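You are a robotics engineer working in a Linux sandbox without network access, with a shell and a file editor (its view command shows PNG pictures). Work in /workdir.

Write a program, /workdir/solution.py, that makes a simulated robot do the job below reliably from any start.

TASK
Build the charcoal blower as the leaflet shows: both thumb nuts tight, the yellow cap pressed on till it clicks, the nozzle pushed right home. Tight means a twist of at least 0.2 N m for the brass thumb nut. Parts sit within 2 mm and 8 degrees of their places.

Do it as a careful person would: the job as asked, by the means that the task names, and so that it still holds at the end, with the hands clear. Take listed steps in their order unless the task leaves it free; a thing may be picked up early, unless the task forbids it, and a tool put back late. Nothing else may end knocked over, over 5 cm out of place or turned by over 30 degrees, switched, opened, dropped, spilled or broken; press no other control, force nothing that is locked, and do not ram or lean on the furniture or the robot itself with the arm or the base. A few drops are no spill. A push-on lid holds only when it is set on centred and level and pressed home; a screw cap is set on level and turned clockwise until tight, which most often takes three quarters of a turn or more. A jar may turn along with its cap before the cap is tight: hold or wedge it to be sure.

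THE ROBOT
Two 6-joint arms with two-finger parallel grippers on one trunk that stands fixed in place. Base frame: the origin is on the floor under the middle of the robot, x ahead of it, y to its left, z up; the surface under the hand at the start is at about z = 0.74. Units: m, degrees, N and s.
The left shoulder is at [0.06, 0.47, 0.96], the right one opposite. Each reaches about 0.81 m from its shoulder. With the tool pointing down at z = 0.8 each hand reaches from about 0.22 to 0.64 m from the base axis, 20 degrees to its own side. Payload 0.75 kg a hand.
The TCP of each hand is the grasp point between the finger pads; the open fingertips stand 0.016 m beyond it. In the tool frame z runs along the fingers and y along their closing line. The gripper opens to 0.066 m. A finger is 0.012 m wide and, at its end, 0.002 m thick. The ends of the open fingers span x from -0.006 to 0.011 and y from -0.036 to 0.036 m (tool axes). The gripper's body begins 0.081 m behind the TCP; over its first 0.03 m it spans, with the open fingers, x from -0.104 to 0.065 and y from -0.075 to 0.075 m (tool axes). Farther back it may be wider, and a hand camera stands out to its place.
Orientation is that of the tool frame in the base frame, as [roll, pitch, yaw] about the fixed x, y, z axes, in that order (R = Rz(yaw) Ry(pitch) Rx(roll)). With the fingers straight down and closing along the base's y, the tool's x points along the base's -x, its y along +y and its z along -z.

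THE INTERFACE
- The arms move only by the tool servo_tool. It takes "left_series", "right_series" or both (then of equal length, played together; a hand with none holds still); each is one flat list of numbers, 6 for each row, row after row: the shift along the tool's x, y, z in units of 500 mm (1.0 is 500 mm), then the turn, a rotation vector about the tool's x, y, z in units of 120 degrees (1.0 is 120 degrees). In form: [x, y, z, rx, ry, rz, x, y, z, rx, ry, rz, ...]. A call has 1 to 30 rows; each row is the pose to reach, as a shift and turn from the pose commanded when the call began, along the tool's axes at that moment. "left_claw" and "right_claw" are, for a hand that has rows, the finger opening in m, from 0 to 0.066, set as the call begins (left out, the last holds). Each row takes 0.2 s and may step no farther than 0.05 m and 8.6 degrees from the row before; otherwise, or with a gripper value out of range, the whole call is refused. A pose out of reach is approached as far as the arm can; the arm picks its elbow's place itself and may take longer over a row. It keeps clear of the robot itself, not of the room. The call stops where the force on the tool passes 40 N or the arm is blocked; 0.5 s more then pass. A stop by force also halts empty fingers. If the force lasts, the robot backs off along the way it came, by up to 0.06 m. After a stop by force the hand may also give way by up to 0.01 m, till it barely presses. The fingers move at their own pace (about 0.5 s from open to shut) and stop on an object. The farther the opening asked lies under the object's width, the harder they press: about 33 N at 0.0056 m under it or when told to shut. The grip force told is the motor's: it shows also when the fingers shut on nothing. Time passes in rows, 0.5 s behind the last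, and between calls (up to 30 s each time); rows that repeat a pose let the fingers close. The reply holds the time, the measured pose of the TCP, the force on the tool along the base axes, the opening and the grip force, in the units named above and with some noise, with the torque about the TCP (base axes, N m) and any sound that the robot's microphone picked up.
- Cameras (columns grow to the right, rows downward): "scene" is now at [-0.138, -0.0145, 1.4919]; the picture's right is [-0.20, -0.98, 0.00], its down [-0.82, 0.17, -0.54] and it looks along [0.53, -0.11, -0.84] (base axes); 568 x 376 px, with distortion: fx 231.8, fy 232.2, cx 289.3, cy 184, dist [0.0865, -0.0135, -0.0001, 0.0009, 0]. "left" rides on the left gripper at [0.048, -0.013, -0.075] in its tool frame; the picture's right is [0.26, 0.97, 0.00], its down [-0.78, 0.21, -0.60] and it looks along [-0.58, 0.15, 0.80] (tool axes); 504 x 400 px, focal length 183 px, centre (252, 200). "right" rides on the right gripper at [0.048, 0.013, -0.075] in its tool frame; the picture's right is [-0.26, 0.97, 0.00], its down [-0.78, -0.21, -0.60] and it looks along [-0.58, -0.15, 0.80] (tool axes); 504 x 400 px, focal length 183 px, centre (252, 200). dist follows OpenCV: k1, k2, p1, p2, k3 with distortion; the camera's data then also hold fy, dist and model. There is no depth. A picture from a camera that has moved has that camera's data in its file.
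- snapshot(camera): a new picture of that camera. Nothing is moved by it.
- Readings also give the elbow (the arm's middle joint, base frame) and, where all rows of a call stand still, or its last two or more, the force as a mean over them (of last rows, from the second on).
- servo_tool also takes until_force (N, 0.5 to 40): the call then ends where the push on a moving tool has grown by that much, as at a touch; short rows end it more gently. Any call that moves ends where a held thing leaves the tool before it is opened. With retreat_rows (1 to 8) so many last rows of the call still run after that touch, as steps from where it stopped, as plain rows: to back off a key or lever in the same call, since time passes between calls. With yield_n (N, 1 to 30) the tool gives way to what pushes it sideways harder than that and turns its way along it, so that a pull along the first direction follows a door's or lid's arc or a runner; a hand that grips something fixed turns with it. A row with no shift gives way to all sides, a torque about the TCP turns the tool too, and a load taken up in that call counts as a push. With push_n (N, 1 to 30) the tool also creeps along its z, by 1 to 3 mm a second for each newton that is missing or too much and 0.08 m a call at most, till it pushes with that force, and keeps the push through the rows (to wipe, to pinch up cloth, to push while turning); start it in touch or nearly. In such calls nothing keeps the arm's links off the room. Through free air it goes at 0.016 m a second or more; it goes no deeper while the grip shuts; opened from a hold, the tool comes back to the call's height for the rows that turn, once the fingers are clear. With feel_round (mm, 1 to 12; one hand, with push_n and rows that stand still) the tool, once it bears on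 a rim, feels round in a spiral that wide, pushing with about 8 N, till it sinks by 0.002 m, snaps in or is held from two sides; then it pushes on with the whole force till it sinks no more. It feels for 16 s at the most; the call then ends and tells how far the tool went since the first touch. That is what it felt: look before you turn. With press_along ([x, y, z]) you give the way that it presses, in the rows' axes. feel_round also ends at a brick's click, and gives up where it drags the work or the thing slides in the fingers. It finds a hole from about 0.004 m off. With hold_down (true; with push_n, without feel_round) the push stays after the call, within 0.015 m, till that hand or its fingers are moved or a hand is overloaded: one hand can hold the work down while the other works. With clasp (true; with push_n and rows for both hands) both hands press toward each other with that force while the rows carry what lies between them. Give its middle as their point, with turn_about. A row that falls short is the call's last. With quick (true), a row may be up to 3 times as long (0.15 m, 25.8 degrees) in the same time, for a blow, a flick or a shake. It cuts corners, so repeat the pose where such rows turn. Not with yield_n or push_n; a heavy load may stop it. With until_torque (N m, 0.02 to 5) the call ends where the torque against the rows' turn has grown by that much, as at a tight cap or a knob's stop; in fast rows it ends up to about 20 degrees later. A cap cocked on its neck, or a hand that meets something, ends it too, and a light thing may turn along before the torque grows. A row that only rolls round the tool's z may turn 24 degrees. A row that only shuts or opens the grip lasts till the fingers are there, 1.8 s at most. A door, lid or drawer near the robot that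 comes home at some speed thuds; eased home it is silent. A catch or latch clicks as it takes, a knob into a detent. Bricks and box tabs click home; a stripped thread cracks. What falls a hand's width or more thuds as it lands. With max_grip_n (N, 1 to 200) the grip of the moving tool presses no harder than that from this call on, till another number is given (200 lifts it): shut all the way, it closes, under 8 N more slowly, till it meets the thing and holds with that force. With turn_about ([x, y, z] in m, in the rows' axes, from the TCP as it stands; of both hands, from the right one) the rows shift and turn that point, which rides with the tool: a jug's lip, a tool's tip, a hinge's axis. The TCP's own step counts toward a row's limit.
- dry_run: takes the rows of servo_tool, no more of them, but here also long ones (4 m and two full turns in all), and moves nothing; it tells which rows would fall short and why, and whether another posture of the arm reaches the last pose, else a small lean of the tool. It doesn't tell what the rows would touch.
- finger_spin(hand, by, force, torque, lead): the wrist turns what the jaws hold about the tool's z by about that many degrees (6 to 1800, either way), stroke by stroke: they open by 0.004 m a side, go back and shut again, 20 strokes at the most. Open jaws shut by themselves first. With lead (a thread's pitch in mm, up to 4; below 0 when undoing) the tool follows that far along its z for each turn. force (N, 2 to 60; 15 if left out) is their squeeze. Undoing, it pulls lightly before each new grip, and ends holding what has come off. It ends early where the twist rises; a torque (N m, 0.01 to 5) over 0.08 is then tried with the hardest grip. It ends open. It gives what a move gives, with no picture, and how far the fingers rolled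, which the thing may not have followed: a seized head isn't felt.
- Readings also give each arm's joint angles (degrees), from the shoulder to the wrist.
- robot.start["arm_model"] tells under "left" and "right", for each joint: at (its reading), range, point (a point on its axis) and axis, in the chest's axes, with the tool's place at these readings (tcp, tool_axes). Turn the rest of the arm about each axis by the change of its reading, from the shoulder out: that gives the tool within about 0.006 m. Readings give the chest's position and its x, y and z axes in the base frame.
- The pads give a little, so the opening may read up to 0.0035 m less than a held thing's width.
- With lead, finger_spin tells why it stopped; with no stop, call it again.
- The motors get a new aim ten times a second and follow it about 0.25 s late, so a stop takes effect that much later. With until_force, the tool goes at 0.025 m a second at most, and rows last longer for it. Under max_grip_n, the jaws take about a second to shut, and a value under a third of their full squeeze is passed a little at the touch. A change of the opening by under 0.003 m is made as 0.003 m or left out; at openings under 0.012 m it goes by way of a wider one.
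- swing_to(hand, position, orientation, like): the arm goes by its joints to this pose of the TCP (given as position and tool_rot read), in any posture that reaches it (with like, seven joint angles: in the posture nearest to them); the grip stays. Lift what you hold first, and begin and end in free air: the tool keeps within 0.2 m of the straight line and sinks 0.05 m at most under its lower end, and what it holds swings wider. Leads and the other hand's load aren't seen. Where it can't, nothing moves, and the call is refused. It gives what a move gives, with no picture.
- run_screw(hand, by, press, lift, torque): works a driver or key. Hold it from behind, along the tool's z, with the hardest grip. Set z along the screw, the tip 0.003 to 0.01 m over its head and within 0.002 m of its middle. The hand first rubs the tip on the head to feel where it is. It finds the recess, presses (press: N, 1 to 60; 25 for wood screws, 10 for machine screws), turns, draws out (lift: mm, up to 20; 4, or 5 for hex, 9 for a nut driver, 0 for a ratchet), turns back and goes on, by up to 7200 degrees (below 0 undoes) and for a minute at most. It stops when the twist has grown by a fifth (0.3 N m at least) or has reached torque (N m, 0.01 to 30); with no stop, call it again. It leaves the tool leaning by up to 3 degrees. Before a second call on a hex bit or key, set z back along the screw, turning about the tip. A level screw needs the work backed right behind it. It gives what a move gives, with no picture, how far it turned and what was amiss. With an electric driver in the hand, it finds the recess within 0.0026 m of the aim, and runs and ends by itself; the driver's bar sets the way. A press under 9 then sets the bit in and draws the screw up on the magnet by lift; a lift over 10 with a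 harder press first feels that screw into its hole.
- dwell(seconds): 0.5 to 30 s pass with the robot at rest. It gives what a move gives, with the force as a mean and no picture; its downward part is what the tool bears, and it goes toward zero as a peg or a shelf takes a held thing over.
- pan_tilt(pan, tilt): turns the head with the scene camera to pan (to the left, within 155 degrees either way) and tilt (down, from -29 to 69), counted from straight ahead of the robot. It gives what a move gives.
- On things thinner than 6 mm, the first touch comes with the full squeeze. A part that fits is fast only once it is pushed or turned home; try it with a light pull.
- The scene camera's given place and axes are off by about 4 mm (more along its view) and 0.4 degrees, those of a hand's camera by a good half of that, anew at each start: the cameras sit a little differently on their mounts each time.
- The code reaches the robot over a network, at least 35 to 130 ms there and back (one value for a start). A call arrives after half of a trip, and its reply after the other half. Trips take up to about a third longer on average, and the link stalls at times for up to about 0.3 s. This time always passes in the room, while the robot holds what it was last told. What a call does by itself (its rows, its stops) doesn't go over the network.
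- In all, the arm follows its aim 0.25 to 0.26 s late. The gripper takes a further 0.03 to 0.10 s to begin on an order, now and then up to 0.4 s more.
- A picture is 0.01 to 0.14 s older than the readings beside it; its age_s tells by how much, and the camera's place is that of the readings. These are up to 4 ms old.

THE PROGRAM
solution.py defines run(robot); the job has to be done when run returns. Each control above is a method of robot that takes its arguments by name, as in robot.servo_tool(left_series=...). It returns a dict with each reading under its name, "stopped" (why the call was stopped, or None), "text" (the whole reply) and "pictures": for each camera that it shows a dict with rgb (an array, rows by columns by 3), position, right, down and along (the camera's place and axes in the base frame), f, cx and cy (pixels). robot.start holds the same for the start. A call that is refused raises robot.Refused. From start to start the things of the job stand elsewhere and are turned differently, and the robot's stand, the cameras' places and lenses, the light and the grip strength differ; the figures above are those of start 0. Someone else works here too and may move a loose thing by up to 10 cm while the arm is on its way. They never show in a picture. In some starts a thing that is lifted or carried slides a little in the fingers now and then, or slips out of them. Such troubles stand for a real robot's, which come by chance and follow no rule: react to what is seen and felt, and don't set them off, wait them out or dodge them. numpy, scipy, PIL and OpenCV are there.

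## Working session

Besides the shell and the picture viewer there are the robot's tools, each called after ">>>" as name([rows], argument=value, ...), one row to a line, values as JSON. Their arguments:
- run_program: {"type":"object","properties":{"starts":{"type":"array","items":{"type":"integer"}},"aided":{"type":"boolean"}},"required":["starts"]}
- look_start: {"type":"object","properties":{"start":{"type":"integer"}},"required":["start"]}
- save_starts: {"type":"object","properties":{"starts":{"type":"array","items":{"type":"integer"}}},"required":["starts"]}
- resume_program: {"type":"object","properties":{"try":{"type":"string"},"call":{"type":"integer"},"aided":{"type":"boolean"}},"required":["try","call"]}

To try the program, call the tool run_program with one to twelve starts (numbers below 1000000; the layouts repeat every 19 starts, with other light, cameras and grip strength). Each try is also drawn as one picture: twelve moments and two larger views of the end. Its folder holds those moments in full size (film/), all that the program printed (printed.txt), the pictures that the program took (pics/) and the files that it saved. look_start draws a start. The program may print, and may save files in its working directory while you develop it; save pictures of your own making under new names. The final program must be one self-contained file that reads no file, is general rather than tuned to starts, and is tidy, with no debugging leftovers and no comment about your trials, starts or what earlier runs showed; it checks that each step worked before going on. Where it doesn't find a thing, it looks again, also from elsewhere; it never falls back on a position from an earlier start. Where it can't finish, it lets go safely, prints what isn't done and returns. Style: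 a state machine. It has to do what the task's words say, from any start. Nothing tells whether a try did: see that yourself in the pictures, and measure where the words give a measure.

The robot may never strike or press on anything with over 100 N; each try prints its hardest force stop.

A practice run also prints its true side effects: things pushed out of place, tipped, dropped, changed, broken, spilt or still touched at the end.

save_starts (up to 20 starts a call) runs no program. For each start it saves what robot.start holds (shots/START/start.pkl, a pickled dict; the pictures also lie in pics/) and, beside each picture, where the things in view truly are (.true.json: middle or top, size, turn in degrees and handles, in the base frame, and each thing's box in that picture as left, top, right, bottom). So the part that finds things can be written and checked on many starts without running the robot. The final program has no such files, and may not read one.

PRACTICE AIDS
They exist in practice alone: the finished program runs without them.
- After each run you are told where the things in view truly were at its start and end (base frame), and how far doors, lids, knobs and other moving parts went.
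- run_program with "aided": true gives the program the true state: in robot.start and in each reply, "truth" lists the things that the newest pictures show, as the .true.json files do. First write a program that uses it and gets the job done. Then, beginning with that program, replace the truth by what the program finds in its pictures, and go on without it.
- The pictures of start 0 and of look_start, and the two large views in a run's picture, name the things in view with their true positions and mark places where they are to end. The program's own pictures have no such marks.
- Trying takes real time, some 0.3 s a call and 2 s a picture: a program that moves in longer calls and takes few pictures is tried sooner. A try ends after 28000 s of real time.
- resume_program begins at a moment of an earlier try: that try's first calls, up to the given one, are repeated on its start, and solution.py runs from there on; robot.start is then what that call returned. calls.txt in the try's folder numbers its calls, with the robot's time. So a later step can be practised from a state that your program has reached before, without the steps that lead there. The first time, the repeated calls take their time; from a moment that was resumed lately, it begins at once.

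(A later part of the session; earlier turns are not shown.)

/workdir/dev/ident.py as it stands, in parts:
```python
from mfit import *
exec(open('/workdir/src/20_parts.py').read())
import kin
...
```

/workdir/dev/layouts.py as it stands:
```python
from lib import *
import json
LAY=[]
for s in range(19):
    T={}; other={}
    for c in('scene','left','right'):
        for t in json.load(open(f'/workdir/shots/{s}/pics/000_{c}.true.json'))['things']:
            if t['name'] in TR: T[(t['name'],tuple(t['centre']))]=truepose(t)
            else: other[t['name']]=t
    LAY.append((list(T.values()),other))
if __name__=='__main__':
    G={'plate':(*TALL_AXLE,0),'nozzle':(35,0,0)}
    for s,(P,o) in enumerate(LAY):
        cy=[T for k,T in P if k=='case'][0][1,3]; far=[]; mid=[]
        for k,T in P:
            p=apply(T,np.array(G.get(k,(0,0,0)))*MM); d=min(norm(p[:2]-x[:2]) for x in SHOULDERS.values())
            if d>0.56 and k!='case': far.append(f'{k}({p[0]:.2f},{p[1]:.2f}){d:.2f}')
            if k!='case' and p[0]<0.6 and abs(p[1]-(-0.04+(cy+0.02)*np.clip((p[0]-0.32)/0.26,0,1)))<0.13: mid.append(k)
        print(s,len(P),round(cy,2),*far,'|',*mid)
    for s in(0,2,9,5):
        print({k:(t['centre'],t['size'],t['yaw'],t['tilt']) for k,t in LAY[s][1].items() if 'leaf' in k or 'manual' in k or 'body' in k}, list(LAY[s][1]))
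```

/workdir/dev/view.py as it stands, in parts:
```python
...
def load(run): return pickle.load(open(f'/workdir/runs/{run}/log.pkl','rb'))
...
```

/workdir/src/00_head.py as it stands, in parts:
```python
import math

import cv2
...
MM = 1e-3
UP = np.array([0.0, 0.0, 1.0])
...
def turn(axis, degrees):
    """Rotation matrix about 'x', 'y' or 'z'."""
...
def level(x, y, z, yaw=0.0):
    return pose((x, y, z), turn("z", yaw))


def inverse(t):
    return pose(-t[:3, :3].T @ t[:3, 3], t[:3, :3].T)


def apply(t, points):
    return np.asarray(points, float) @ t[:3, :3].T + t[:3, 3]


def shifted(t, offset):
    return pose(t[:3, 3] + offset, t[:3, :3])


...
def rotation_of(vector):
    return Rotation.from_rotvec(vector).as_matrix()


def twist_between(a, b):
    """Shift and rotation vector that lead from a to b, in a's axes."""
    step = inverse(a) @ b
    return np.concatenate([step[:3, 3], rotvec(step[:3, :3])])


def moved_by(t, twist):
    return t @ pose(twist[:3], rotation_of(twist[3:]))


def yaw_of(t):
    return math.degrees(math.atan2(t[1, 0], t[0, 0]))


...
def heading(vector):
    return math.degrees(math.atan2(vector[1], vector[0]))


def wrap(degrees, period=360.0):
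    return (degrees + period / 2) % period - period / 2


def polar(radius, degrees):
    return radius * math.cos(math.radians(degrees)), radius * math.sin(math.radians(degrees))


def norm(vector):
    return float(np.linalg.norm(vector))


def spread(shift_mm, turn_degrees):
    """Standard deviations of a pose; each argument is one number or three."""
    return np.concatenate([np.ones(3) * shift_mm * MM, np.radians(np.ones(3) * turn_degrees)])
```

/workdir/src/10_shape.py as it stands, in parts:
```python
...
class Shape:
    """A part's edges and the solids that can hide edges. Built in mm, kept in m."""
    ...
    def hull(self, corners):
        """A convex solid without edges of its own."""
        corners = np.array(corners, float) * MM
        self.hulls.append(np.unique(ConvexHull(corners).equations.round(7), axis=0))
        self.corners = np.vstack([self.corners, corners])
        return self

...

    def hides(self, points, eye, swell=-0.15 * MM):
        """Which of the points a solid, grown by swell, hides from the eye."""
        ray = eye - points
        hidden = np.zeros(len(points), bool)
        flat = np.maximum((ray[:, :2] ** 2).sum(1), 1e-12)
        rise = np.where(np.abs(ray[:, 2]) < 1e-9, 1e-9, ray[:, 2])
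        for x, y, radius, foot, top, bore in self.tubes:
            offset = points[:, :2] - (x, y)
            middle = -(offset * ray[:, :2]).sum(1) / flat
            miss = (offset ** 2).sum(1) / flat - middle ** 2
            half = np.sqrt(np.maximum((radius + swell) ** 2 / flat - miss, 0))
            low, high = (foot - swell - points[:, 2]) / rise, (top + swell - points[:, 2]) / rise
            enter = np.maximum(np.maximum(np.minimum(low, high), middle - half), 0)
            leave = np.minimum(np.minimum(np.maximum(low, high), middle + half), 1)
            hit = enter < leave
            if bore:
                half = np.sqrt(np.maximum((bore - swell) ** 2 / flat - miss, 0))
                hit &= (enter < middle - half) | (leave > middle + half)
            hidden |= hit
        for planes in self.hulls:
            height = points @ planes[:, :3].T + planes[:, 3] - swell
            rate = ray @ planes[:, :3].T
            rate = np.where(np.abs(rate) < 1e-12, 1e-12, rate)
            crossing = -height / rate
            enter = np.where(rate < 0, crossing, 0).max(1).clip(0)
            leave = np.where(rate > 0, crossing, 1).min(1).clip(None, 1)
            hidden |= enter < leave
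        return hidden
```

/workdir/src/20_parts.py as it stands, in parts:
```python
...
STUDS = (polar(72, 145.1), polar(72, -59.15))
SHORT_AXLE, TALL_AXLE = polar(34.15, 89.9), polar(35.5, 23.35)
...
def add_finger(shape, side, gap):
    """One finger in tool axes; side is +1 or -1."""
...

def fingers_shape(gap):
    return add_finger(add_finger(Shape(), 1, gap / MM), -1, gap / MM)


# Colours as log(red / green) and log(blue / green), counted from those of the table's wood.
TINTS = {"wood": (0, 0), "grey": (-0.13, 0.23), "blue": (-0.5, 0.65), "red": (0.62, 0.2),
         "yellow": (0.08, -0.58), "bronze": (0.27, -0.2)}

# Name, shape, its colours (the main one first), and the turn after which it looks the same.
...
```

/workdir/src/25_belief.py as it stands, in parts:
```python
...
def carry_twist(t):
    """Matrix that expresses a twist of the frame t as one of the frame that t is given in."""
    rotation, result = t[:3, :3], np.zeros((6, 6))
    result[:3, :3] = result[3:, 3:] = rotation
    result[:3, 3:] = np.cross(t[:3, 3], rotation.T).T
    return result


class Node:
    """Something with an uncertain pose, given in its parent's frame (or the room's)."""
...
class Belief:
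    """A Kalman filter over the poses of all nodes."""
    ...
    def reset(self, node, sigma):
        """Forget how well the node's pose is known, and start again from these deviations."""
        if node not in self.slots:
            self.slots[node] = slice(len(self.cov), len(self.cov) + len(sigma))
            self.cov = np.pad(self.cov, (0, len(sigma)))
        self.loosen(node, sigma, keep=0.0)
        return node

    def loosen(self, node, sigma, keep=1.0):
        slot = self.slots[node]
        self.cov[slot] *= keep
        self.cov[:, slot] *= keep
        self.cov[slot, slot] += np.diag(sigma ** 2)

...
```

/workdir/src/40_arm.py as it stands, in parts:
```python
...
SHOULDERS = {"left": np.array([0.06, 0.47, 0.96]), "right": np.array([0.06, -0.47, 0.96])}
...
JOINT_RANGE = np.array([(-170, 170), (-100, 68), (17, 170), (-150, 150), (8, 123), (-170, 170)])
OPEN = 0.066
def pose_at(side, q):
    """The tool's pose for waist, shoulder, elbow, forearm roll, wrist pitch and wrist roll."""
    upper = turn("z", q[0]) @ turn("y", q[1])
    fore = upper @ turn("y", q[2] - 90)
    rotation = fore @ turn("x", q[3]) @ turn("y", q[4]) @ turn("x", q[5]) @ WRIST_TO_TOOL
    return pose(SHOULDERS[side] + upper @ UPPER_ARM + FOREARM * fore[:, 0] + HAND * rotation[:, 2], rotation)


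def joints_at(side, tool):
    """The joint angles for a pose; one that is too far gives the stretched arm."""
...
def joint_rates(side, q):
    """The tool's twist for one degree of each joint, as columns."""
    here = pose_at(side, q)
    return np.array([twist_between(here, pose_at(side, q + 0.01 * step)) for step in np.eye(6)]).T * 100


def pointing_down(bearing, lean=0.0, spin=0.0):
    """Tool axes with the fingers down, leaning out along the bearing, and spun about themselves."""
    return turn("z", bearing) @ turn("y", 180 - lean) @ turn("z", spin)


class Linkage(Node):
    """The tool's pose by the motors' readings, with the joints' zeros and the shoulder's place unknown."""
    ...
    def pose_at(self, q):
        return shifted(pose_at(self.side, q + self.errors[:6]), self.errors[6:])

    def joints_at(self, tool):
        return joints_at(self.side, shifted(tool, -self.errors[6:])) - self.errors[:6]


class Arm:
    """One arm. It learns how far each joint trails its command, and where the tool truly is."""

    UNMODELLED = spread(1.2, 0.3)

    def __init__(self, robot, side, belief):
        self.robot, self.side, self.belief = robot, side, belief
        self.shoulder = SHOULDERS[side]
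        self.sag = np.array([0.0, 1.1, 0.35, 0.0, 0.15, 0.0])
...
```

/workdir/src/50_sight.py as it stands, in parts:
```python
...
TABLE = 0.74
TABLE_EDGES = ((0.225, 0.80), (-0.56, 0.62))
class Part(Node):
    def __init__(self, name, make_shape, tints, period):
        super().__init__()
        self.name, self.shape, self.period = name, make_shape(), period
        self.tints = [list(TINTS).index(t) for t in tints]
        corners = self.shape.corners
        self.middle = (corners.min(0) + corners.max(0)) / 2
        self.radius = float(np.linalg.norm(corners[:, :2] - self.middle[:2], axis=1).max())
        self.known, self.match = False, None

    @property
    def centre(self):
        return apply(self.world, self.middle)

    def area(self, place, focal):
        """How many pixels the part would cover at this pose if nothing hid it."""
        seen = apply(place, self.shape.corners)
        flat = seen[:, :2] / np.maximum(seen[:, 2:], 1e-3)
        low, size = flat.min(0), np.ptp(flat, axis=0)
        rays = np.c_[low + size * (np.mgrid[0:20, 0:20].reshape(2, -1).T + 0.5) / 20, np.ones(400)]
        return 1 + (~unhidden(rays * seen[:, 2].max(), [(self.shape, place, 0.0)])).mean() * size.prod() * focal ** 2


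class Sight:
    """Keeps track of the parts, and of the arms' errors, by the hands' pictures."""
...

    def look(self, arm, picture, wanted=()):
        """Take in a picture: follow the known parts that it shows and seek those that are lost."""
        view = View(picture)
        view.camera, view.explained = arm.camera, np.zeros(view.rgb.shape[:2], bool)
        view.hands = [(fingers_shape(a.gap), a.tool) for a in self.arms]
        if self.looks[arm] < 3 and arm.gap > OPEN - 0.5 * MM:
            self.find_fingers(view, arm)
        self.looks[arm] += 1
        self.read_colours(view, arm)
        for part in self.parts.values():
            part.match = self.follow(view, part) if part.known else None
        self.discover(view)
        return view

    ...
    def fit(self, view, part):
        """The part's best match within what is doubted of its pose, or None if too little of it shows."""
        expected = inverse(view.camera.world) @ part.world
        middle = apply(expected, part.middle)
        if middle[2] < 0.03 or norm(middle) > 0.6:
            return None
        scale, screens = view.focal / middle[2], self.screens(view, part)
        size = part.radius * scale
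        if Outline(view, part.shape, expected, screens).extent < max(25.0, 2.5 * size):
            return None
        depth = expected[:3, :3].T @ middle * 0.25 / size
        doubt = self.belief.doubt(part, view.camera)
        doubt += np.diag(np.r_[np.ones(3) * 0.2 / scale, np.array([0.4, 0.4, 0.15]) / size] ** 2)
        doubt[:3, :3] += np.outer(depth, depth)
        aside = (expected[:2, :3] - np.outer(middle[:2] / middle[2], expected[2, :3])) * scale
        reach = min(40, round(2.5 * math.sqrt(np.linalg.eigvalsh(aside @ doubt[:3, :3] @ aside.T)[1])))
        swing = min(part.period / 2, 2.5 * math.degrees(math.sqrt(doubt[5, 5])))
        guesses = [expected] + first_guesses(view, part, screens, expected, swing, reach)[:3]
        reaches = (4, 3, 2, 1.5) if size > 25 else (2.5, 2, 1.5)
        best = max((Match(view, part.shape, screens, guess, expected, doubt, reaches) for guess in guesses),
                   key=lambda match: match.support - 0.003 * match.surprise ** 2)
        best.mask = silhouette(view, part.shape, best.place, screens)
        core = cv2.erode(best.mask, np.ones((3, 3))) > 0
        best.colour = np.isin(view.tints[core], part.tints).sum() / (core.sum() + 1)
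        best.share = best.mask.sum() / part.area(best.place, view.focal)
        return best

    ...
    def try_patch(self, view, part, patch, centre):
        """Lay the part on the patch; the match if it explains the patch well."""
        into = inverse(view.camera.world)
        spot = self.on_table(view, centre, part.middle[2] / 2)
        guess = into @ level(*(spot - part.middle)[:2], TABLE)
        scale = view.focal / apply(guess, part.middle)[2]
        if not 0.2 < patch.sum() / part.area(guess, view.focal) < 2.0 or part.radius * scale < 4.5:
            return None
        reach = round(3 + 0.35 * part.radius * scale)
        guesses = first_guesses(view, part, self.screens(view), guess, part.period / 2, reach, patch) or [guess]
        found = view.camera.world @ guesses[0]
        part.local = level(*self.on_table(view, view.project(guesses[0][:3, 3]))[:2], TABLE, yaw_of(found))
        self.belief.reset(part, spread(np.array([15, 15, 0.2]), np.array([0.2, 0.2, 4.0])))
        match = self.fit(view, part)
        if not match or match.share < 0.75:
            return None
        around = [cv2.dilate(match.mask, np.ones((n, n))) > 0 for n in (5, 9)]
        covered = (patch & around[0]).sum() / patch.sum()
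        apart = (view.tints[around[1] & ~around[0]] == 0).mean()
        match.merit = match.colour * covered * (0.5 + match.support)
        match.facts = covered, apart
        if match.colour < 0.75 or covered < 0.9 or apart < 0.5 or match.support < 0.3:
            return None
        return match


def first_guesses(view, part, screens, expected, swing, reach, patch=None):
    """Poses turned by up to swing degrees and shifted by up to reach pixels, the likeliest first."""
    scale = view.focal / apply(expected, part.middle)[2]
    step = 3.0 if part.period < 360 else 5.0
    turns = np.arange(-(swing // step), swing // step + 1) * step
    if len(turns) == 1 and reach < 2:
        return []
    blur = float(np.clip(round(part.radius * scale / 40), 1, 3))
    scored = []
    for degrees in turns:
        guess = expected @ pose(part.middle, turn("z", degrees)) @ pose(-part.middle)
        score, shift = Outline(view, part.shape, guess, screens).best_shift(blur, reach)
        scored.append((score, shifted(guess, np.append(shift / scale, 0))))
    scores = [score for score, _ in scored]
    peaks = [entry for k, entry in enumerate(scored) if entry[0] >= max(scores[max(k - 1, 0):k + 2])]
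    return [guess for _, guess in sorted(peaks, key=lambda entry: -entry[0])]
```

```bash
cd /workdir && python3 - <<'E'
import re
s=open('src/40_arm.py').read()
i=s.index('class Arm:')
s=s[:i]+'''def within_reach(q, margin=0.0):
    return bool(((q > JOINT_RANGE[:, 0] + margin) & (q < JOINT_RANGE[:, 1] - margin)).all())


def sweep(side, first, last, share):
    """The pose part of the way from first to last, on an arc round the shoulder."""
    ends = []
    for tool in (first, last):
        offset = tool[:3, 3] - SHOULDERS[side]
        axes = pointing_down(heading(offset)).T @ tool[:3, :3]
        axis = np.cross(UP, axes[:, 2])
        lean = axis / max(norm(axis), 1e-12) * math.asin(min(1.0, norm(axis)))
        ends.append(np.r_[heading(offset), norm(offset[:2]), offset[2], yaw_of(rotation_of(-lean) @ axes), lean])
    bearing, radius, height, spin, *lean = ends[0] + share * (ends[1] - ends[0])
    return pose(SHOULDERS[side] + (*polar(radius, bearing), height),
                pointing_down(bearing) @ rotation_of(lean) @ turn("z", spin))


class Arm:
    """One arm. It learns how far each joint trails its command, and where the tool truly is."""

    UNMODELLED = spread(1.2, 0.3)
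    ROW_UNITS = np.repeat([0.5, math.radians(120)], 3)

    def __init__(self, rig, side, belief):
        self.rig, self.side, self.belief = rig, side, belief
        self.shoulder, self.held = SHOULDERS[side], None
        self.sag = np.array([0.0, 1.1, 0.35, 0.0, 0.15, 0.0])
        self.slack = np.array([0.27, 0.6, 0.3, 0.08, 0.05, 0.15])
        self.linkage = belief.reset(Linkage(side), Linkage.SIGMA)
        self.tool = belief.reset(Node(parent=self.linkage), self.UNMODELLED)
        self.take(rig.robot.start)
        self.command = pose_at(side, self.q)
        picture = rig.robot.start["pictures"][side]
        axes = Rotation.from_matrix(np.array([picture[k] for k in ("right", "down", "along")]).T).as_matrix()
        mount = inverse(self.command) @ pose(picture["position"], axes)
        self.camera = belief.reset(Node(mount, self.tool), spread(2.2, 0.2))

    @property
    def q(self):
        return self.linkage.q

    @property
    def pose(self):
        return self.tool.world

    def take(self, reply):
        """Note a reply's readings. What was seen of the tool's true pose fades as the arm moves."""
        self.gap, self.force = reply[self.side + "_finger_gap"], np.array(reply[self.side + "_ft_force"])
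        axes = Rotation.from_euler("xyz", reply[self.side + "_tool_rot"], degrees=True).as_matrix()
        q = joints_at(self.side, pose(reply[self.side + "_position"], axes))
        keep = math.exp(-norm(q - self.q) / 80)
        self.linkage.q, self.linkage.local = q, self.linkage.pose_at(q)
        self.tool.local = moved_by(np.eye(4), keep * twist_between(np.eye(4), self.tool.local))
        self.belief.loosen(self.tool, self.UNMODELLED * math.sqrt(1 - keep ** 2), keep)

    def joints_for(self, target):
        return self.linkage.joints_at(target @ inverse(self.tool.local))

    def aim(self, q, way=0.0):
        """The command that brings the joints to q when they come this way (signs)."""
        return pose_at(self.side, q - self.sag + self.slack * way)

    def learn(self, way):
        surprise = np.clip(joints_at(self.side, self.command) - self.q - (self.slack * way - self.sag), -1, 1)
        self.sag -= 0.55 * surprise * np.abs(way)
        self.slack = np.clip(self.slack + 0.15 * surprise * way, 0.02, 1.0)

    def swing(self, command):
        """Go to a command given outright, which also tells anew what the arm is commanded to."""
        angles = Rotation.from_matrix(command[:3, :3]).as_euler("xyz", degrees=True)
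        self.command = command
        self.rig.call("swing_to", hand=self.side, position=command[:3, 3].tolist(), orientation=angles.tolist())

    def play(self, commands, claw=None, **options):
        """Play these commands, one for each row, as far as nothing stops the arm; gives the last reply."""
        if claw is not None:
            options[self.side + "_claw"] = float(np.clip(claw, 0, OPEN))
        for first in range(0, len(commands), 30):
            batch = commands[first:first + 30]
            rows = np.array([twist_between(self.command, command) for command in batch]) / self.ROW_UNITS
            reply = self.rig.call("servo_tool", **{self.side + "_series": rows.ravel().tolist()}, **options)
            self.command = batch[-1]
            if reply["stopped"]:
                self.command = self.aim(self.q)
                break
        return reply

    def go(self, *targets, pace=0.04, **options):
        """Move through the targets, by at most pace in a row."""
        here, q, way, commands = self.pose, self.q, np.zeros(6), [self.command]
        for target in targets:
            step = twist_between(here, target)
            count = math.ceil(max(norm(step[:3]) / pace, norm(step[3:]) / (3 * pace), 1))
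            for k in range(1, count + 1):
                following = self.joints_for(sweep(self.side, here, target, k / count))
                way, q = np.clip(way + (following - q) / 0.25, -1, 1), following
                commands += short_steps(commands[-1], self.aim(q, way))
            here = target
        reply = self.play(commands[1:] + commands[-1:], **options)
        if not reply["stopped"]:
            self.learn(way)
        return reply

    def settle(self, target, point=np.zeros(3), within=0.5 * MM, tries=10):
        """Bring a point of the tool to its place at the target, last by the joints that stick least."""
        readiness = np.array([0.3, 0.25, 0.12, 1.0, 1.0, 1.0])
        into = carry_twist(pose(-point)) / spread(np.array([0.2, 0.2, 0.5]), np.array([0.6, 0.6, 0.3]))[:, None]
        for _ in range(tries):
            miss = into @ twist_between(self.pose, target)
            if norm(miss[:3]) * 0.2 * MM < within and norm(miss[3:]) < 2:
                return True
            rates = into @ joint_rates(self.side, self.q)
            ease = readiness * max(1.0, 0.2 * norm(miss[:3]), 0.6 * norm(miss[3:])) ** 2
            step = np.linalg.solve(rates.T @ rates + np.diag(ease ** -2 / 4), rates.T @ miss)
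            way = np.clip(step / 0.06, -1, 1)
            command = self.aim(self.q + step * min(1.0, 3 / norm(step)), way)
            self.play(short_steps(self.command, command) + [command])
            self.learn(way)
        return False

    def grip(self, opening, **options):
        return self.play([self.command] * 3, claw=opening, **options)


def short_steps(first, last):
    """Poses up to last, in steps that a row may take."""
    step = twist_between(first, last)
    count = math.ceil(max(norm(step[:3]) / 0.048, norm(step[3:]) / 0.145, 1))
    return [moved_by(first, step * k / count) for k in range(1, count + 1)]


class Rig:
    """The robot's controls, with both arms kept up to date."""

    def __init__(self, robot, belief):
        self.robot = robot
        self.arms = [Arm(self, side, belief) for side in SHOULDERS]

    def call(self, control, **arguments):
        reply = getattr(self.robot, control)(**arguments)
        for arm in self.arms:
            if arm.side + "_position" in reply:
                arm.take(reply)
        return reply

    def other(self, arm):
        return self.arms[1 - self.arms.index(arm)]
'''
open('src/40_arm.py','w').write(s)

s=open('src/50_sight.py').read()
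s=s.replace("def look(self, arm, picture, wanted=()):","def look(self, arm, picture):")
s=s.replace("guess, part.period / 2, reach, patch)","guess, part.period / 2, reach)").replace("swing, reach, patch=None)","swing, reach)")
s=s.replace("        match.facts = covered, apart\n","")
s=s.replace("        self.known, self.match = False, None\n","        self.surface = self.shape.surface()\n        self.known, self.match = False, None\n")
s=s.replace('''    def area(self, place, focal):''','''    @property
    def lying(self):
        return self.known and self.parent is None

    def footprint(self, place=None):
        return apply(self.world if place is None else place, self.shape.corners)[:, :2]

    def area(self, place, focal):''')
open('src/50_sight.py','w').write(s)

s=open('src/10_shape.py').read()
s=s.replace('''    def hides(self''','''    def surface(self):
        """Points on the shape, some millimetres apart: its edges, and walls let down from its cylinders."""
        walls = [(*(np.add((x, y), polar(radius, a))), z) for x, y, radius, foot, top, _ in self.tubes
                 for a in np.linspace(0, 360, 6 + round(radius / MM), endpoint=False)
                 for z in np.linspace(foot, top, 2 + round((top - foot) / MM / 8))]
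        return np.vstack([self.points[::2], np.reshape(walls, (-1, 3))])

    def distance(self, points):
        """At least how far the points keep from the shape's convex solids."""
        return min((points @ planes[:, :3].T + planes[:, 3]).max(1).min(initial=1.0) for planes in self.hulls)

    def hides(self''')
open('src/10_shape.py','w').write(s)

s=open('src/20_parts.py').read()
s=s.replace('''def fingers_shape(gap):
    return add_finger(add_finger(Shape(), 1, gap / MM), -1, gap / MM)
''','''def fingers_shape(gap):
    return add_finger(add_finger(Shape(), 1, gap / MM), -1, gap / MM)


@functools.lru_cache(maxsize=None)
def hand_shape(gap):
    return fingers_shape(gap).hull([(x, y, z) for x in (-104, 65) for y in (-75, 75) for z in (-81, -180)])
''')
open('src/20_parts.py','w').write(s)
s=open('src/00_head.py').read()
s=s.replace("import math\n","import functools\nimport math\nfrom typing import NamedTuple\n",1)
open('src/00_head.py','w').write(s)
E
cat > src/60_plan.py <<'E'

# ---------------------------------------------------------------- choosing grips and places

PAD = np.array([4.0, 0.0, 12.0]) * MM
APPROACH = 0.07
LEANS = (0, 12, 22, 30, 38)
ANY_WAY, FOUR_WAYS = range(0, 360, 15), range(0, 360, 90)


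class Handle(NamedTuple):
    """Where a part is gripped, in mm: the spot between the pads, its width, and the ways the hand may face."""
    spot: tuple
    width: float
    facings: tuple
    play: float = 14


HANDLES = {
    "case": [Handle((*stud, 28), 25.9, tuple(heading(stud) + a for a in (-20, 0, 20, 160, 180, 200)), 18) for stud in STUDS]
    + [Handle((-40.1, -73, 27), 33.7, (90, 270), 18)],
    "bush": [Handle((0, 0, 5.3), 16, ANY_WAY)],
    "fan": [Handle((0, 0, 34), 22.8, ANY_WAY)],
    "plate": [Handle((*TALL_AXLE, 8.5), 14, ANY_WAY)],
    "nut": [Handle((0, 0, 8.5), 25.4, ANY_WAY)],
    "cream gear": [Handle((0, 0, 14), 22.8, ANY_WAY)],
    "red gear": [Handle((0, 0, 14), 16.2, FOUR_WAYS)],
    "crank": [Handle((0, 0, 4.8), 31.8, (0, 180))],
    "cap": [Handle((0, 0, 7), 22.2, ANY_WAY)],
    "nozzle": [Handle((38, 0, 17), 35, (0, 180), 18)],
}
HANDLES["other nut"] = HANDLES["nut"]


class Grip:
    """One way for an arm to hold a part; tool is the tool's pose in the part's frame."""

    def __init__(self, arm, part, handle, facing, lean):
        self.arm, self.part, self.facing, self.lean = arm, part, facing, lean
        self.spot, self.width = np.array(handle.spot) * MM, handle.width * MM
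        self.opening = min(OPEN, self.width + handle.play * MM)
        self.tool = pose(self.spot, pointing_down(facing, lean)) @ pose(-PAD)

    def askew(self, place):
        """By how much the hand faces away from straight out from its shoulder."""
        return wrap(yaw_of(place) + self.facing - heading(apply(place, self.spot) - self.arm.shoulder))

    def turned(self, place, degrees):
        """The part's pose, turned about the gripped spot."""
        return place @ pose(self.spot, turn("z", degrees)) @ pose(-self.spot)


def backed_off(tool, distance):
    return tool @ pose((0, 0, -distance))


DIRECTIONS = np.array([polar(1, a) for a in range(0, 360, 10)]).T


def gap_between(first, second):
    """The gap between the convex outlines of two sets of points on the table."""
    return float(((second @ DIRECTIONS).min(0) - (first @ DIRECTIONS).max(0)).max())


class Planner:
    PARKING = [(x, y) for x in np.arange(0.27, 0.56, 0.02) for y in np.arange(-0.40, 0.33, 0.02)]

    def __init__(self, arms, parts):
        self.arms, self.parts = arms, parts

    def obstacles(self, *left_out):
        """Points on all parts that stand in the room."""
        held = [arm.held.part for arm in self.arms if arm.held]
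        return np.vstack([np.zeros((0, 3))] + [apply(part.world, part.surface) for part in self.parts.values()
                                               if part.known and part not in held and part not in left_out])

    @staticmethod
    def clearance(tool, opening, points):
        local = apply(inverse(tool), points)
        return hand_shape(round(opening, 3)).distance(local[(np.abs(local[:, :2]) < 0.14).all(1)])

    def cost(self, grip, place, points):
        """How awkward the grip is with its part at this place; infinite if it can't be had."""
        tool = place @ grip.tool
        q = grip.arm.joints_for(tool)
        if q[2] < 27 or not within_reach(q, 6) or abs(grip.askew(place)) > 140:
            return math.inf
        if not within_reach(grip.arm.joints_for(backed_off(tool, APPROACH)), 3):
            return math.inf
        own = self.clearance(tool, grip.opening, apply(place, grip.part.surface))
        room = min(self.clearance(backed_off(tool, d), grip.opening, points) for d in (0, APPROACH / 2, APPROACH))
        if own < 0 or room < 1 * MM:
            return math.inf
        return grip.lean / 15 + (q[3] / 60) ** 2 + (q[5] / 90) ** 2 + max(0, 45 - q[2]) / 6 + max(0, 12 - room / MM) / 2

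    def grips(self, part, leans):
        """The grips by which the part can be taken where it is, with their costs, the best first."""
        points = self.obstacles(part)
        grips = [Grip(arm, part, handle, facing, lean) for arm in self.arms
                 for handle in HANDLES[part.name] for facing in handle.facings for lean in leans]
        rated = [(self.cost(grip, part.world, points), grip) for grip in grips]
        return sorted((entry for entry in rated if entry[0] < math.inf), key=lambda entry: entry[0])

    def transfer(self, part, goals, leans=(0,)):
        """The best grip to bring the part to one of the goals, and that goal; or None."""
        points, best = self.obstacles(part), (math.inf, None)
        for cost, grip in self.grips(part, leans):
            for goal in goals:
                if cost < best[0] and (total := cost + self.cost(grip, goal, points)) < best[0]:
                    best = total, (grip, goal)
        return best[1]

    def parking(self, part, takers, keep_free):
        """A grip and a free place for the part, from where one of the takers can take it upright; or None."""
        points = self.obstacles(part)
        others = [other.footprint() for other in self.parts.values() if other.lying and other is not part]
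        firsts = {}
        for cost, grip in self.grips(part, LEANS):
            firsts.setdefault((grip.arm, grip.lean), (cost, grip))
        offers = []
        for cost, grip in firsts.values():
            start = apply(part.world, grip.spot)
            for spot in self.PARKING:
                reach = min(norm(spot - arm.shoulder[:2]) for arm in takers)
                if 0.3 < reach < 0.535:
                    place = shifted(part.world, (*(spot - start[:2]), 0))
                    worth = cost + 8 * norm(spot - start[:2]) + 25 * max(0, reach - 0.49)
                    offers += [(worth + abs(a) / 40, grip, place, a) for a in (0, -40, 40)]
        best = math.inf, None
        for worth, grip, place, askew in sorted(offers, key=lambda offer: offer[0]):
            if worth > best[0] - 0.5:
                break
            place = grip.turned(place, askew - grip.askew(place))
            footprint = part.footprint(place)
            if footprint[:, 0].min() < TABLE_EDGES[0][0] + 0.015:
                continue
            room = min(gap_between(footprint, other) for other in others + keep_free)
            if room > 0.02 and (total := worth + self.cost(grip, place, points) + max(0, 0.04 - room) * 100) < best[0]:
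                best = total, (grip, place)
        return best[1]

    def passing_height(self, arm, first, last):
        """The lowest height at which the hand, with what it holds, passes from over first to over last."""
        points, shape = self.obstacles(), None
        height = max(first[2, 3], last[2, 3])
        if arm.held:
            shape = Shape().hull(apply(arm.held.part.local, arm.held.part.shape.corners) / MM)
        while height < TABLE + 0.2:
            ends = [shifted(tool, (height - tool[2, 3]) * UP) for tool in (first, last)]
            count = 2 + round(norm(ends[1][:3, 3] - ends[0][:3, 3]) / 0.02 + norm(twist_between(*ends)[3:]) / 0.3)
            path = [sweep(arm.side, *ends, k / count) for k in range(1, count)]
            if all(self.clearance(tool, arm.gap, points) > 0.015
                   and not (shape and shape.distance(apply(inverse(tool), points)) < 0.015) for tool in path):
                break
            height += 0.015
        return height
E
cat > dev/t_plan.py <<'E'
from layouts import *
import time
class Fake: pass
def setup(s):
    rb=Fake(); rb.start=pickle.load(open(f"/workdir/shots/{s}/start.pkl",'rb'))
    B=Belief(); R=Rig(rb,B); S=Sight(B,R.arms); P=Planner(R.arms,S.parts)
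    for k,T in LAY[s][0]:
        n={'red':'red gear','cream':'cream gear'}.get(k,k)
        if S.parts[n].known: n='other nut'
        S.parts[n].local=T; S.parts[n].known=True
    return R,S,P
WORK=level(0.31,-0.01,TABLE)
for s in range(19):
    R,S,P=setup(s); case=S.parts['case']; t0=time.time(); o=[]
    way=np.vstack([case.footprint(),case.footprint(WORK)])
    noz=S.parts['nozzle'].footprint(WORK@level(-0.04,-0.125,0,-90))
    for p in S.parts.values():
        if p is not case and min(gap_between(way,p.footprint()),gap_between(noz,p.footprint()))<0.015:
            r=P.parking(p,R.arms,[way,noz])
            o.append(p.name+(f':{r[0].arm.side[0]}{r[0].lean}' if r else ':NONE'))
            if r: p.local=r[1]
    r=P.transfer(case,[WORK],LEANS); o.append('case:'+(f'{r[0].arm.side[0]}{r[0].lean},{r[0].spot[1]*1000:.0f}' if r else 'NONE')); case.local=WORK
    for p in S.parts.values():
        if p is not case and not P.grips(p,(0,)):
            r=P.parking(p,R.arms,[noz]); o.append(p.name+(f':{r[0].arm.side[0]}{r[0].lean}' if r else ':NONE'))
    print(s,round(time.time()-t0,1),*o)
E
python3 dev/t_plan.py
```

```text
0 0.6 cap:r12 case:l22,41 plate:l22 nozzle:NONE red gear:r12
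1 1.1 crank:r12 cream gear:r0 other nut:l0 case:l0,41 nozzle:r12 red gear:r38
2 0.5 red gear:r0 other nut:r0 case:l22,41 plate:NONE
3 1.2 fan:l12 nut:l0 other nut:r0 cap:r0 case:r0,-73 plate:l38 red gear:NONE
4 1.1 other nut:r0 cap:r0 bush:l22 case:l22,41 crank:NONE
5 1.5 crank:r0 cream gear:l0 other nut:l0 cap:r12 case:l0,41 red gear:r38 bush:r22
6 0.8 crank:r0 nut:l0 cap:r0 case:l22,41 plate:l22 bush:r12
7 1.1 cream gear:r0 bush:l0 case:l12,41 plate:l30 red gear:r12
8 2.0 crank:l0 cream gear:r12 other nut:l0 cap:l0 case:l0,41 nozzle:r22 bush:r30
9 0.9 red gear:l0 cap:l0 bush:r0 case:l0,41 crank:r22
10 1.0 crank:r0 cream gear:r0 nut:l0 cap:r0 case:l22,41
11 1.2 other nut:l0 cap:l0 bush:l12 case:l0,41 nozzle:r12 cream gear:r22
12 1.3 cream gear:l0 other nut:r0 case:l12,41 plate:l38 nozzle:r12 crank:NONE
13 0.7 cream gear:l0 cap:r0 case:l0,41 nozzle:r22
14 0.9 red gear:r0 nut:l0 other nut:l0 cap:r0 case:l22,41 nozzle:NONE crank:NONE
15 1.0 red gear:r0 cap:r12 case:l22,41 plate:l12 nozzle:r22 other nut:l12
16 1.5 red gear:r12 nut:l0 cap:l0 bush:l0 case:l0,41 plate:l30
17 1.2 fan:l0 red gear:r0 cream gear:r0 other nut:l0 cap:r0 case:l22,41 crank:r12 nut:l22
18 1.6 crank:r0 other nut:r0 cap:l0 case:l22,41 plate:l22
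```

```bash
cd /workdir && python3 - <<'E'
s=open('src/60_plan.py').read()
a=s.index("LEANS = "); b=s.index("class Grip:")
s=s[:a]+'''LEANS = (0, 12, 22, 30, 38, 45)
ANY_WAY = range(0, 360, 15)


def either_way(*facings):
    return [facing + half for facing in facings for half in (0, 180)]


class Handle(NamedTuple):
    """Where a part is gripped, in mm: the spot between the pads, its width, and the ways the hand may face.
    A rough one serves only to move the part on the table."""
    spot: tuple
    width: float
    facings: list
    play: float = 14
    rough: bool = False


HANDLES = {
    "case": [Handle((-40.1, -73, 27), 33.7, either_way(90), 18)]
    + [Handle((*stud, 28), 25.9, either_way(*(heading(stud) + a for a in (-20, 0, 20))), 18) for stud in STUDS],
    "bush": [Handle((0, 0, 5.3), 16, ANY_WAY)],
    "fan": [Handle((0, 0, 34), 22.8, ANY_WAY)],
    "plate": [Handle((*TALL_AXLE, 8.5), 14, ANY_WAY), Handle((*SHORT_AXLE, 11), 7.9, ANY_WAY, 18, True)],
    "nut": [Handle((0, 0, 8.5), 25.4, ANY_WAY)],
    "other nut": [Handle((0, 0, 8.5), 25.4, ANY_WAY)],
    "cream gear": [Handle((0, 0, 14), 22.8, ANY_WAY)],
    "red gear": [Handle((0, 0, 14), 16.2, either_way(0, 90)),
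                 Handle((0, 0, 14), 16.2, either_way(-25, 25, 65, 115), 22, True)],
    "crank": [Handle((0, 0, 4.8), 31.8, either_way(-20, 0, 20)), Handle((55.2, 0, 20), 18, ANY_WAY, 14, True)],
    "cap": [Handle((0, 0, 7), 22.2, ANY_WAY)],
    "nozzle": [Handle((38, 0, 17), 35, either_way(0), 18)]
    + [Handle((x, 0, 17), 35, either_way(-35, -20, 20, 35), 31, True) for x in (20, 45)],
}


'''+s[b:]
s=s.replace("        self.opening = min(OPEN, self.width + handle.play * MM)\n","        self.opening, self.rough = min(OPEN, self.width + handle.play * MM), handle.rough\n")
s=s.replace("""        return grip.lean / 15 + (q[3] / 60) ** 2 + (q[5] / 90) ** 2 + max(0, 45 - q[2]) / 6 + max(0, 12 - room / MM) / 2
""","""        strain = (q[3] / 60) ** 2 + (q[5] / 90) ** 2 + max(0, 45 - q[2]) / 6
        return grip.lean / 15 + 2 * grip.rough + strain + max(0, 12 - room / MM) / 2
""")
s=s.replace("""            for goal in goals:
                if cost""","""            for goal in goals * (not grip.rough):
                if cost""")
open('src/60_plan.py','w').write(s)
s=open('dev/t_plan.py').read()
s=s.replace("if p is not case and not P.grips(p,(0,)):","if p is not case and not [g for c,g in P.grips(p,(0,)) if not g.rough]:")
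s=s.replace("{r[0].lean}' if r else ':NONE')","{r[0].lean}{\"*\"*r[0].rough}' if r else ':NONE')")
open('dev/t_plan.py','w').write(s)
E
python3 dev/t_plan.py; python3 - <<'E'
import sys; sys.path.insert(0,'/workdir/dev')
from layouts import *
for s in range(19):
    T=[T for k,T in LAY[s][0] if k=='nozzle'][0]; c=apply(T,(0.038,0,0)); d=c-SHOULDERS['right']
    print(s,c[:2].round(2),round(norm(d[:2]),3),round(wrap(yaw_of(T)-heading(d),180)),end=' | ')
E
```

```text
0 0.8 cap:r12 case:l22,41 plate:l22 nozzle:NONE red gear:r12
1 2.1 crank:r12 cream gear:r0 other nut:l0 case:l0,41 nozzle:r12 red gear:r38
2 0.7 red gear:r0 other nut:r0 case:l22,41 plate:NONE
3 2.0 fan:l12 nut:l0 other nut:r0 cap:r0 case:r0,-73 plate:l38 red gear:NONE
4 2.2 other nut:r0 cap:r0 bush:l22 case:l22,41 crank:r22*
5 2.3 crank:r0 cream gear:l0 other nut:l0 cap:r12 case:l0,41 red gear:r38 bush:r22
6 1.2 crank:r0 nut:l0 cap:r0 case:l22,41 plate:l22 bush:r12
7 1.4 cream gear:r0 bush:l0 case:l12,41 plate:l30 red gear:r12
8 2.7 crank:l0 cream gear:r12 other nut:l0 cap:l0 case:l0,41 nozzle:r22 bush:r30
9 1.3 red gear:l0 cap:l0 bush:r0 case:l0,41 crank:r22
10 1.4 crank:r0 cream gear:r0 nut:l0 cap:r0 case:l22,41
11 1.4 other nut:l0 cap:l0 bush:l12 case:l0,41 nozzle:r12 cream gear:r22
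12 2.0 cream gear:l0 other nut:r0 case:l12,41 plate:l0* nozzle:r12 crank:r12*
13 1.0 cream gear:l0 cap:r0 case:l0,41 nozzle:r22
14 1.8 red gear:r0 nut:l0 other nut:l0 cap:r0 case:l22,41 nozzle:r22* crank:NONE
15 1.6 red gear:r0 cap:r12 case:l22,41 plate:l12 nozzle:r22 other nut:l12
16 2.4 red gear:r12 nut:l0 cap:l0 bush:l0 case:l0,41 plate:l30
17 1.8 fan:l0 red gear:r0 cream gear:r0 other nut:l0 cap:r0 case:l22,41 crank:r12 nut:l22
18 2.3 crank:r0 other nut:r0 cap:l0 case:l22,41 plate:l22
0 [ 0.68 -0.2 ] 0.683 76 | 1 [ 0.62 -0.31] 0.587 71 | 2 [ 0.49 -0.36] 0.438 -78 | 3 [ 0.63 -0.43] 0.569 52 | 4 [ 0.52 -0.26] 0.508 12 | 5 [ 0.58 -0.3 ] 0.545 -55 | 6 [ 0.61 -0.33] 0.57 17 | 7 [ 0.51 -0.19] 0.532 -39 | 8 [ 0.59 -0.13] 0.63 26 | 9 [ 0.47 -0.19] 0.496 78 | 10 [ 0.58 -0.24] 0.57 35 | 11 [ 0.62 -0.25] 0.606 29 | 12 [ 0.65 -0.35] 0.597 -8 | 13 [ 0.6  -0.12] 0.642 6 | 14 [ 0.65 -0.3 ] 0.618 -69 | 15 [ 0.63 -0.22] 0.617 46 | 16 [ 0.57 -0.27] 0.55 27 | 17 [ 0.58 -0.36] 0.535 82 | 18 [ 0.54 -0.21] 0.542 -27 | 
```

```bash
cd /workdir && python3 - <<'E'
s=open('src/60_plan.py').read()
s=s.replace("if q[2] < 27 or not within_reach(q, 6) or","if not within_reach(q, np.array([5, 1.5, 8, 8, 5, 8])) or")
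s=s.replace("backed_off(tool, APPROACH)), 3)","backed_off(tool, APPROACH)), 1)")
s=s.replace("Handle((x, 0, 17), 35, either_way(-35, -20, 20, 35), 31, True) for x in (20, 45)]","Handle((x, 0, 29), 35, either_way(-38, -20, 20, 38), 31, True) for x in (18, 40)]")
s=s.replace("max(0, 45 - q[2]) / 6","max(0, 45 - q[2]) / 6 + max(0, q[1] - 60) / 3")
open('src/60_plan.py','w').write(s)
E
python3 dev/t_plan.py | grep -E "NONE|\*|45"; python3 - <<'E'
import sys; sys.path.insert(0,'/workdir/dev')
from layouts import *
for s,n in((2,'plate'),(3,'red'),(14,'crank')):
    T=[T for k,T in LAY[s][0] if k==n][0]
    print(s,T[:3,3],yaw_of(T),[ (k,t['centre'],t['size']) for k,t in LAY[s][1].items() if 'leaf' in k or 'card' in k])
print(LAY[2][1].keys())
E
```

```text
0 1.1 cap:r12 case:l22,41 plate:l22 nozzle:r45*
1 2.5 crank:r12 cream gear:r0 other nut:l0 case:l0,41 red gear:r22*
2 1.1 red gear:r0 other nut:r0 case:l22,41 plate:l45
3 2.8 fan:l12 nut:l0 other nut:r0 cap:r0 case:r0,-73 plate:l22* red gear:r38
4 2.3 other nut:r0 cap:r0 bush:l12 case:l22,41 crank:r22*
12 2.0 cream gear:l0 other nut:r0 case:l12,41 nozzle:r12 crank:r12*
14 2.0 red gear:r0 nut:l0 other nut:l0 cap:r0 case:l22,41 nozzle:r12* crank:NONE
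2 [0.75137888 0.28469457 0.74      ] -127.00000000000001 []
3 [ 0.764 -0.43   0.74 ] 11.0 []
14 [ 0.74168262 -0.2809858   0.74      ] 7.0 []
dict_keys([])
```

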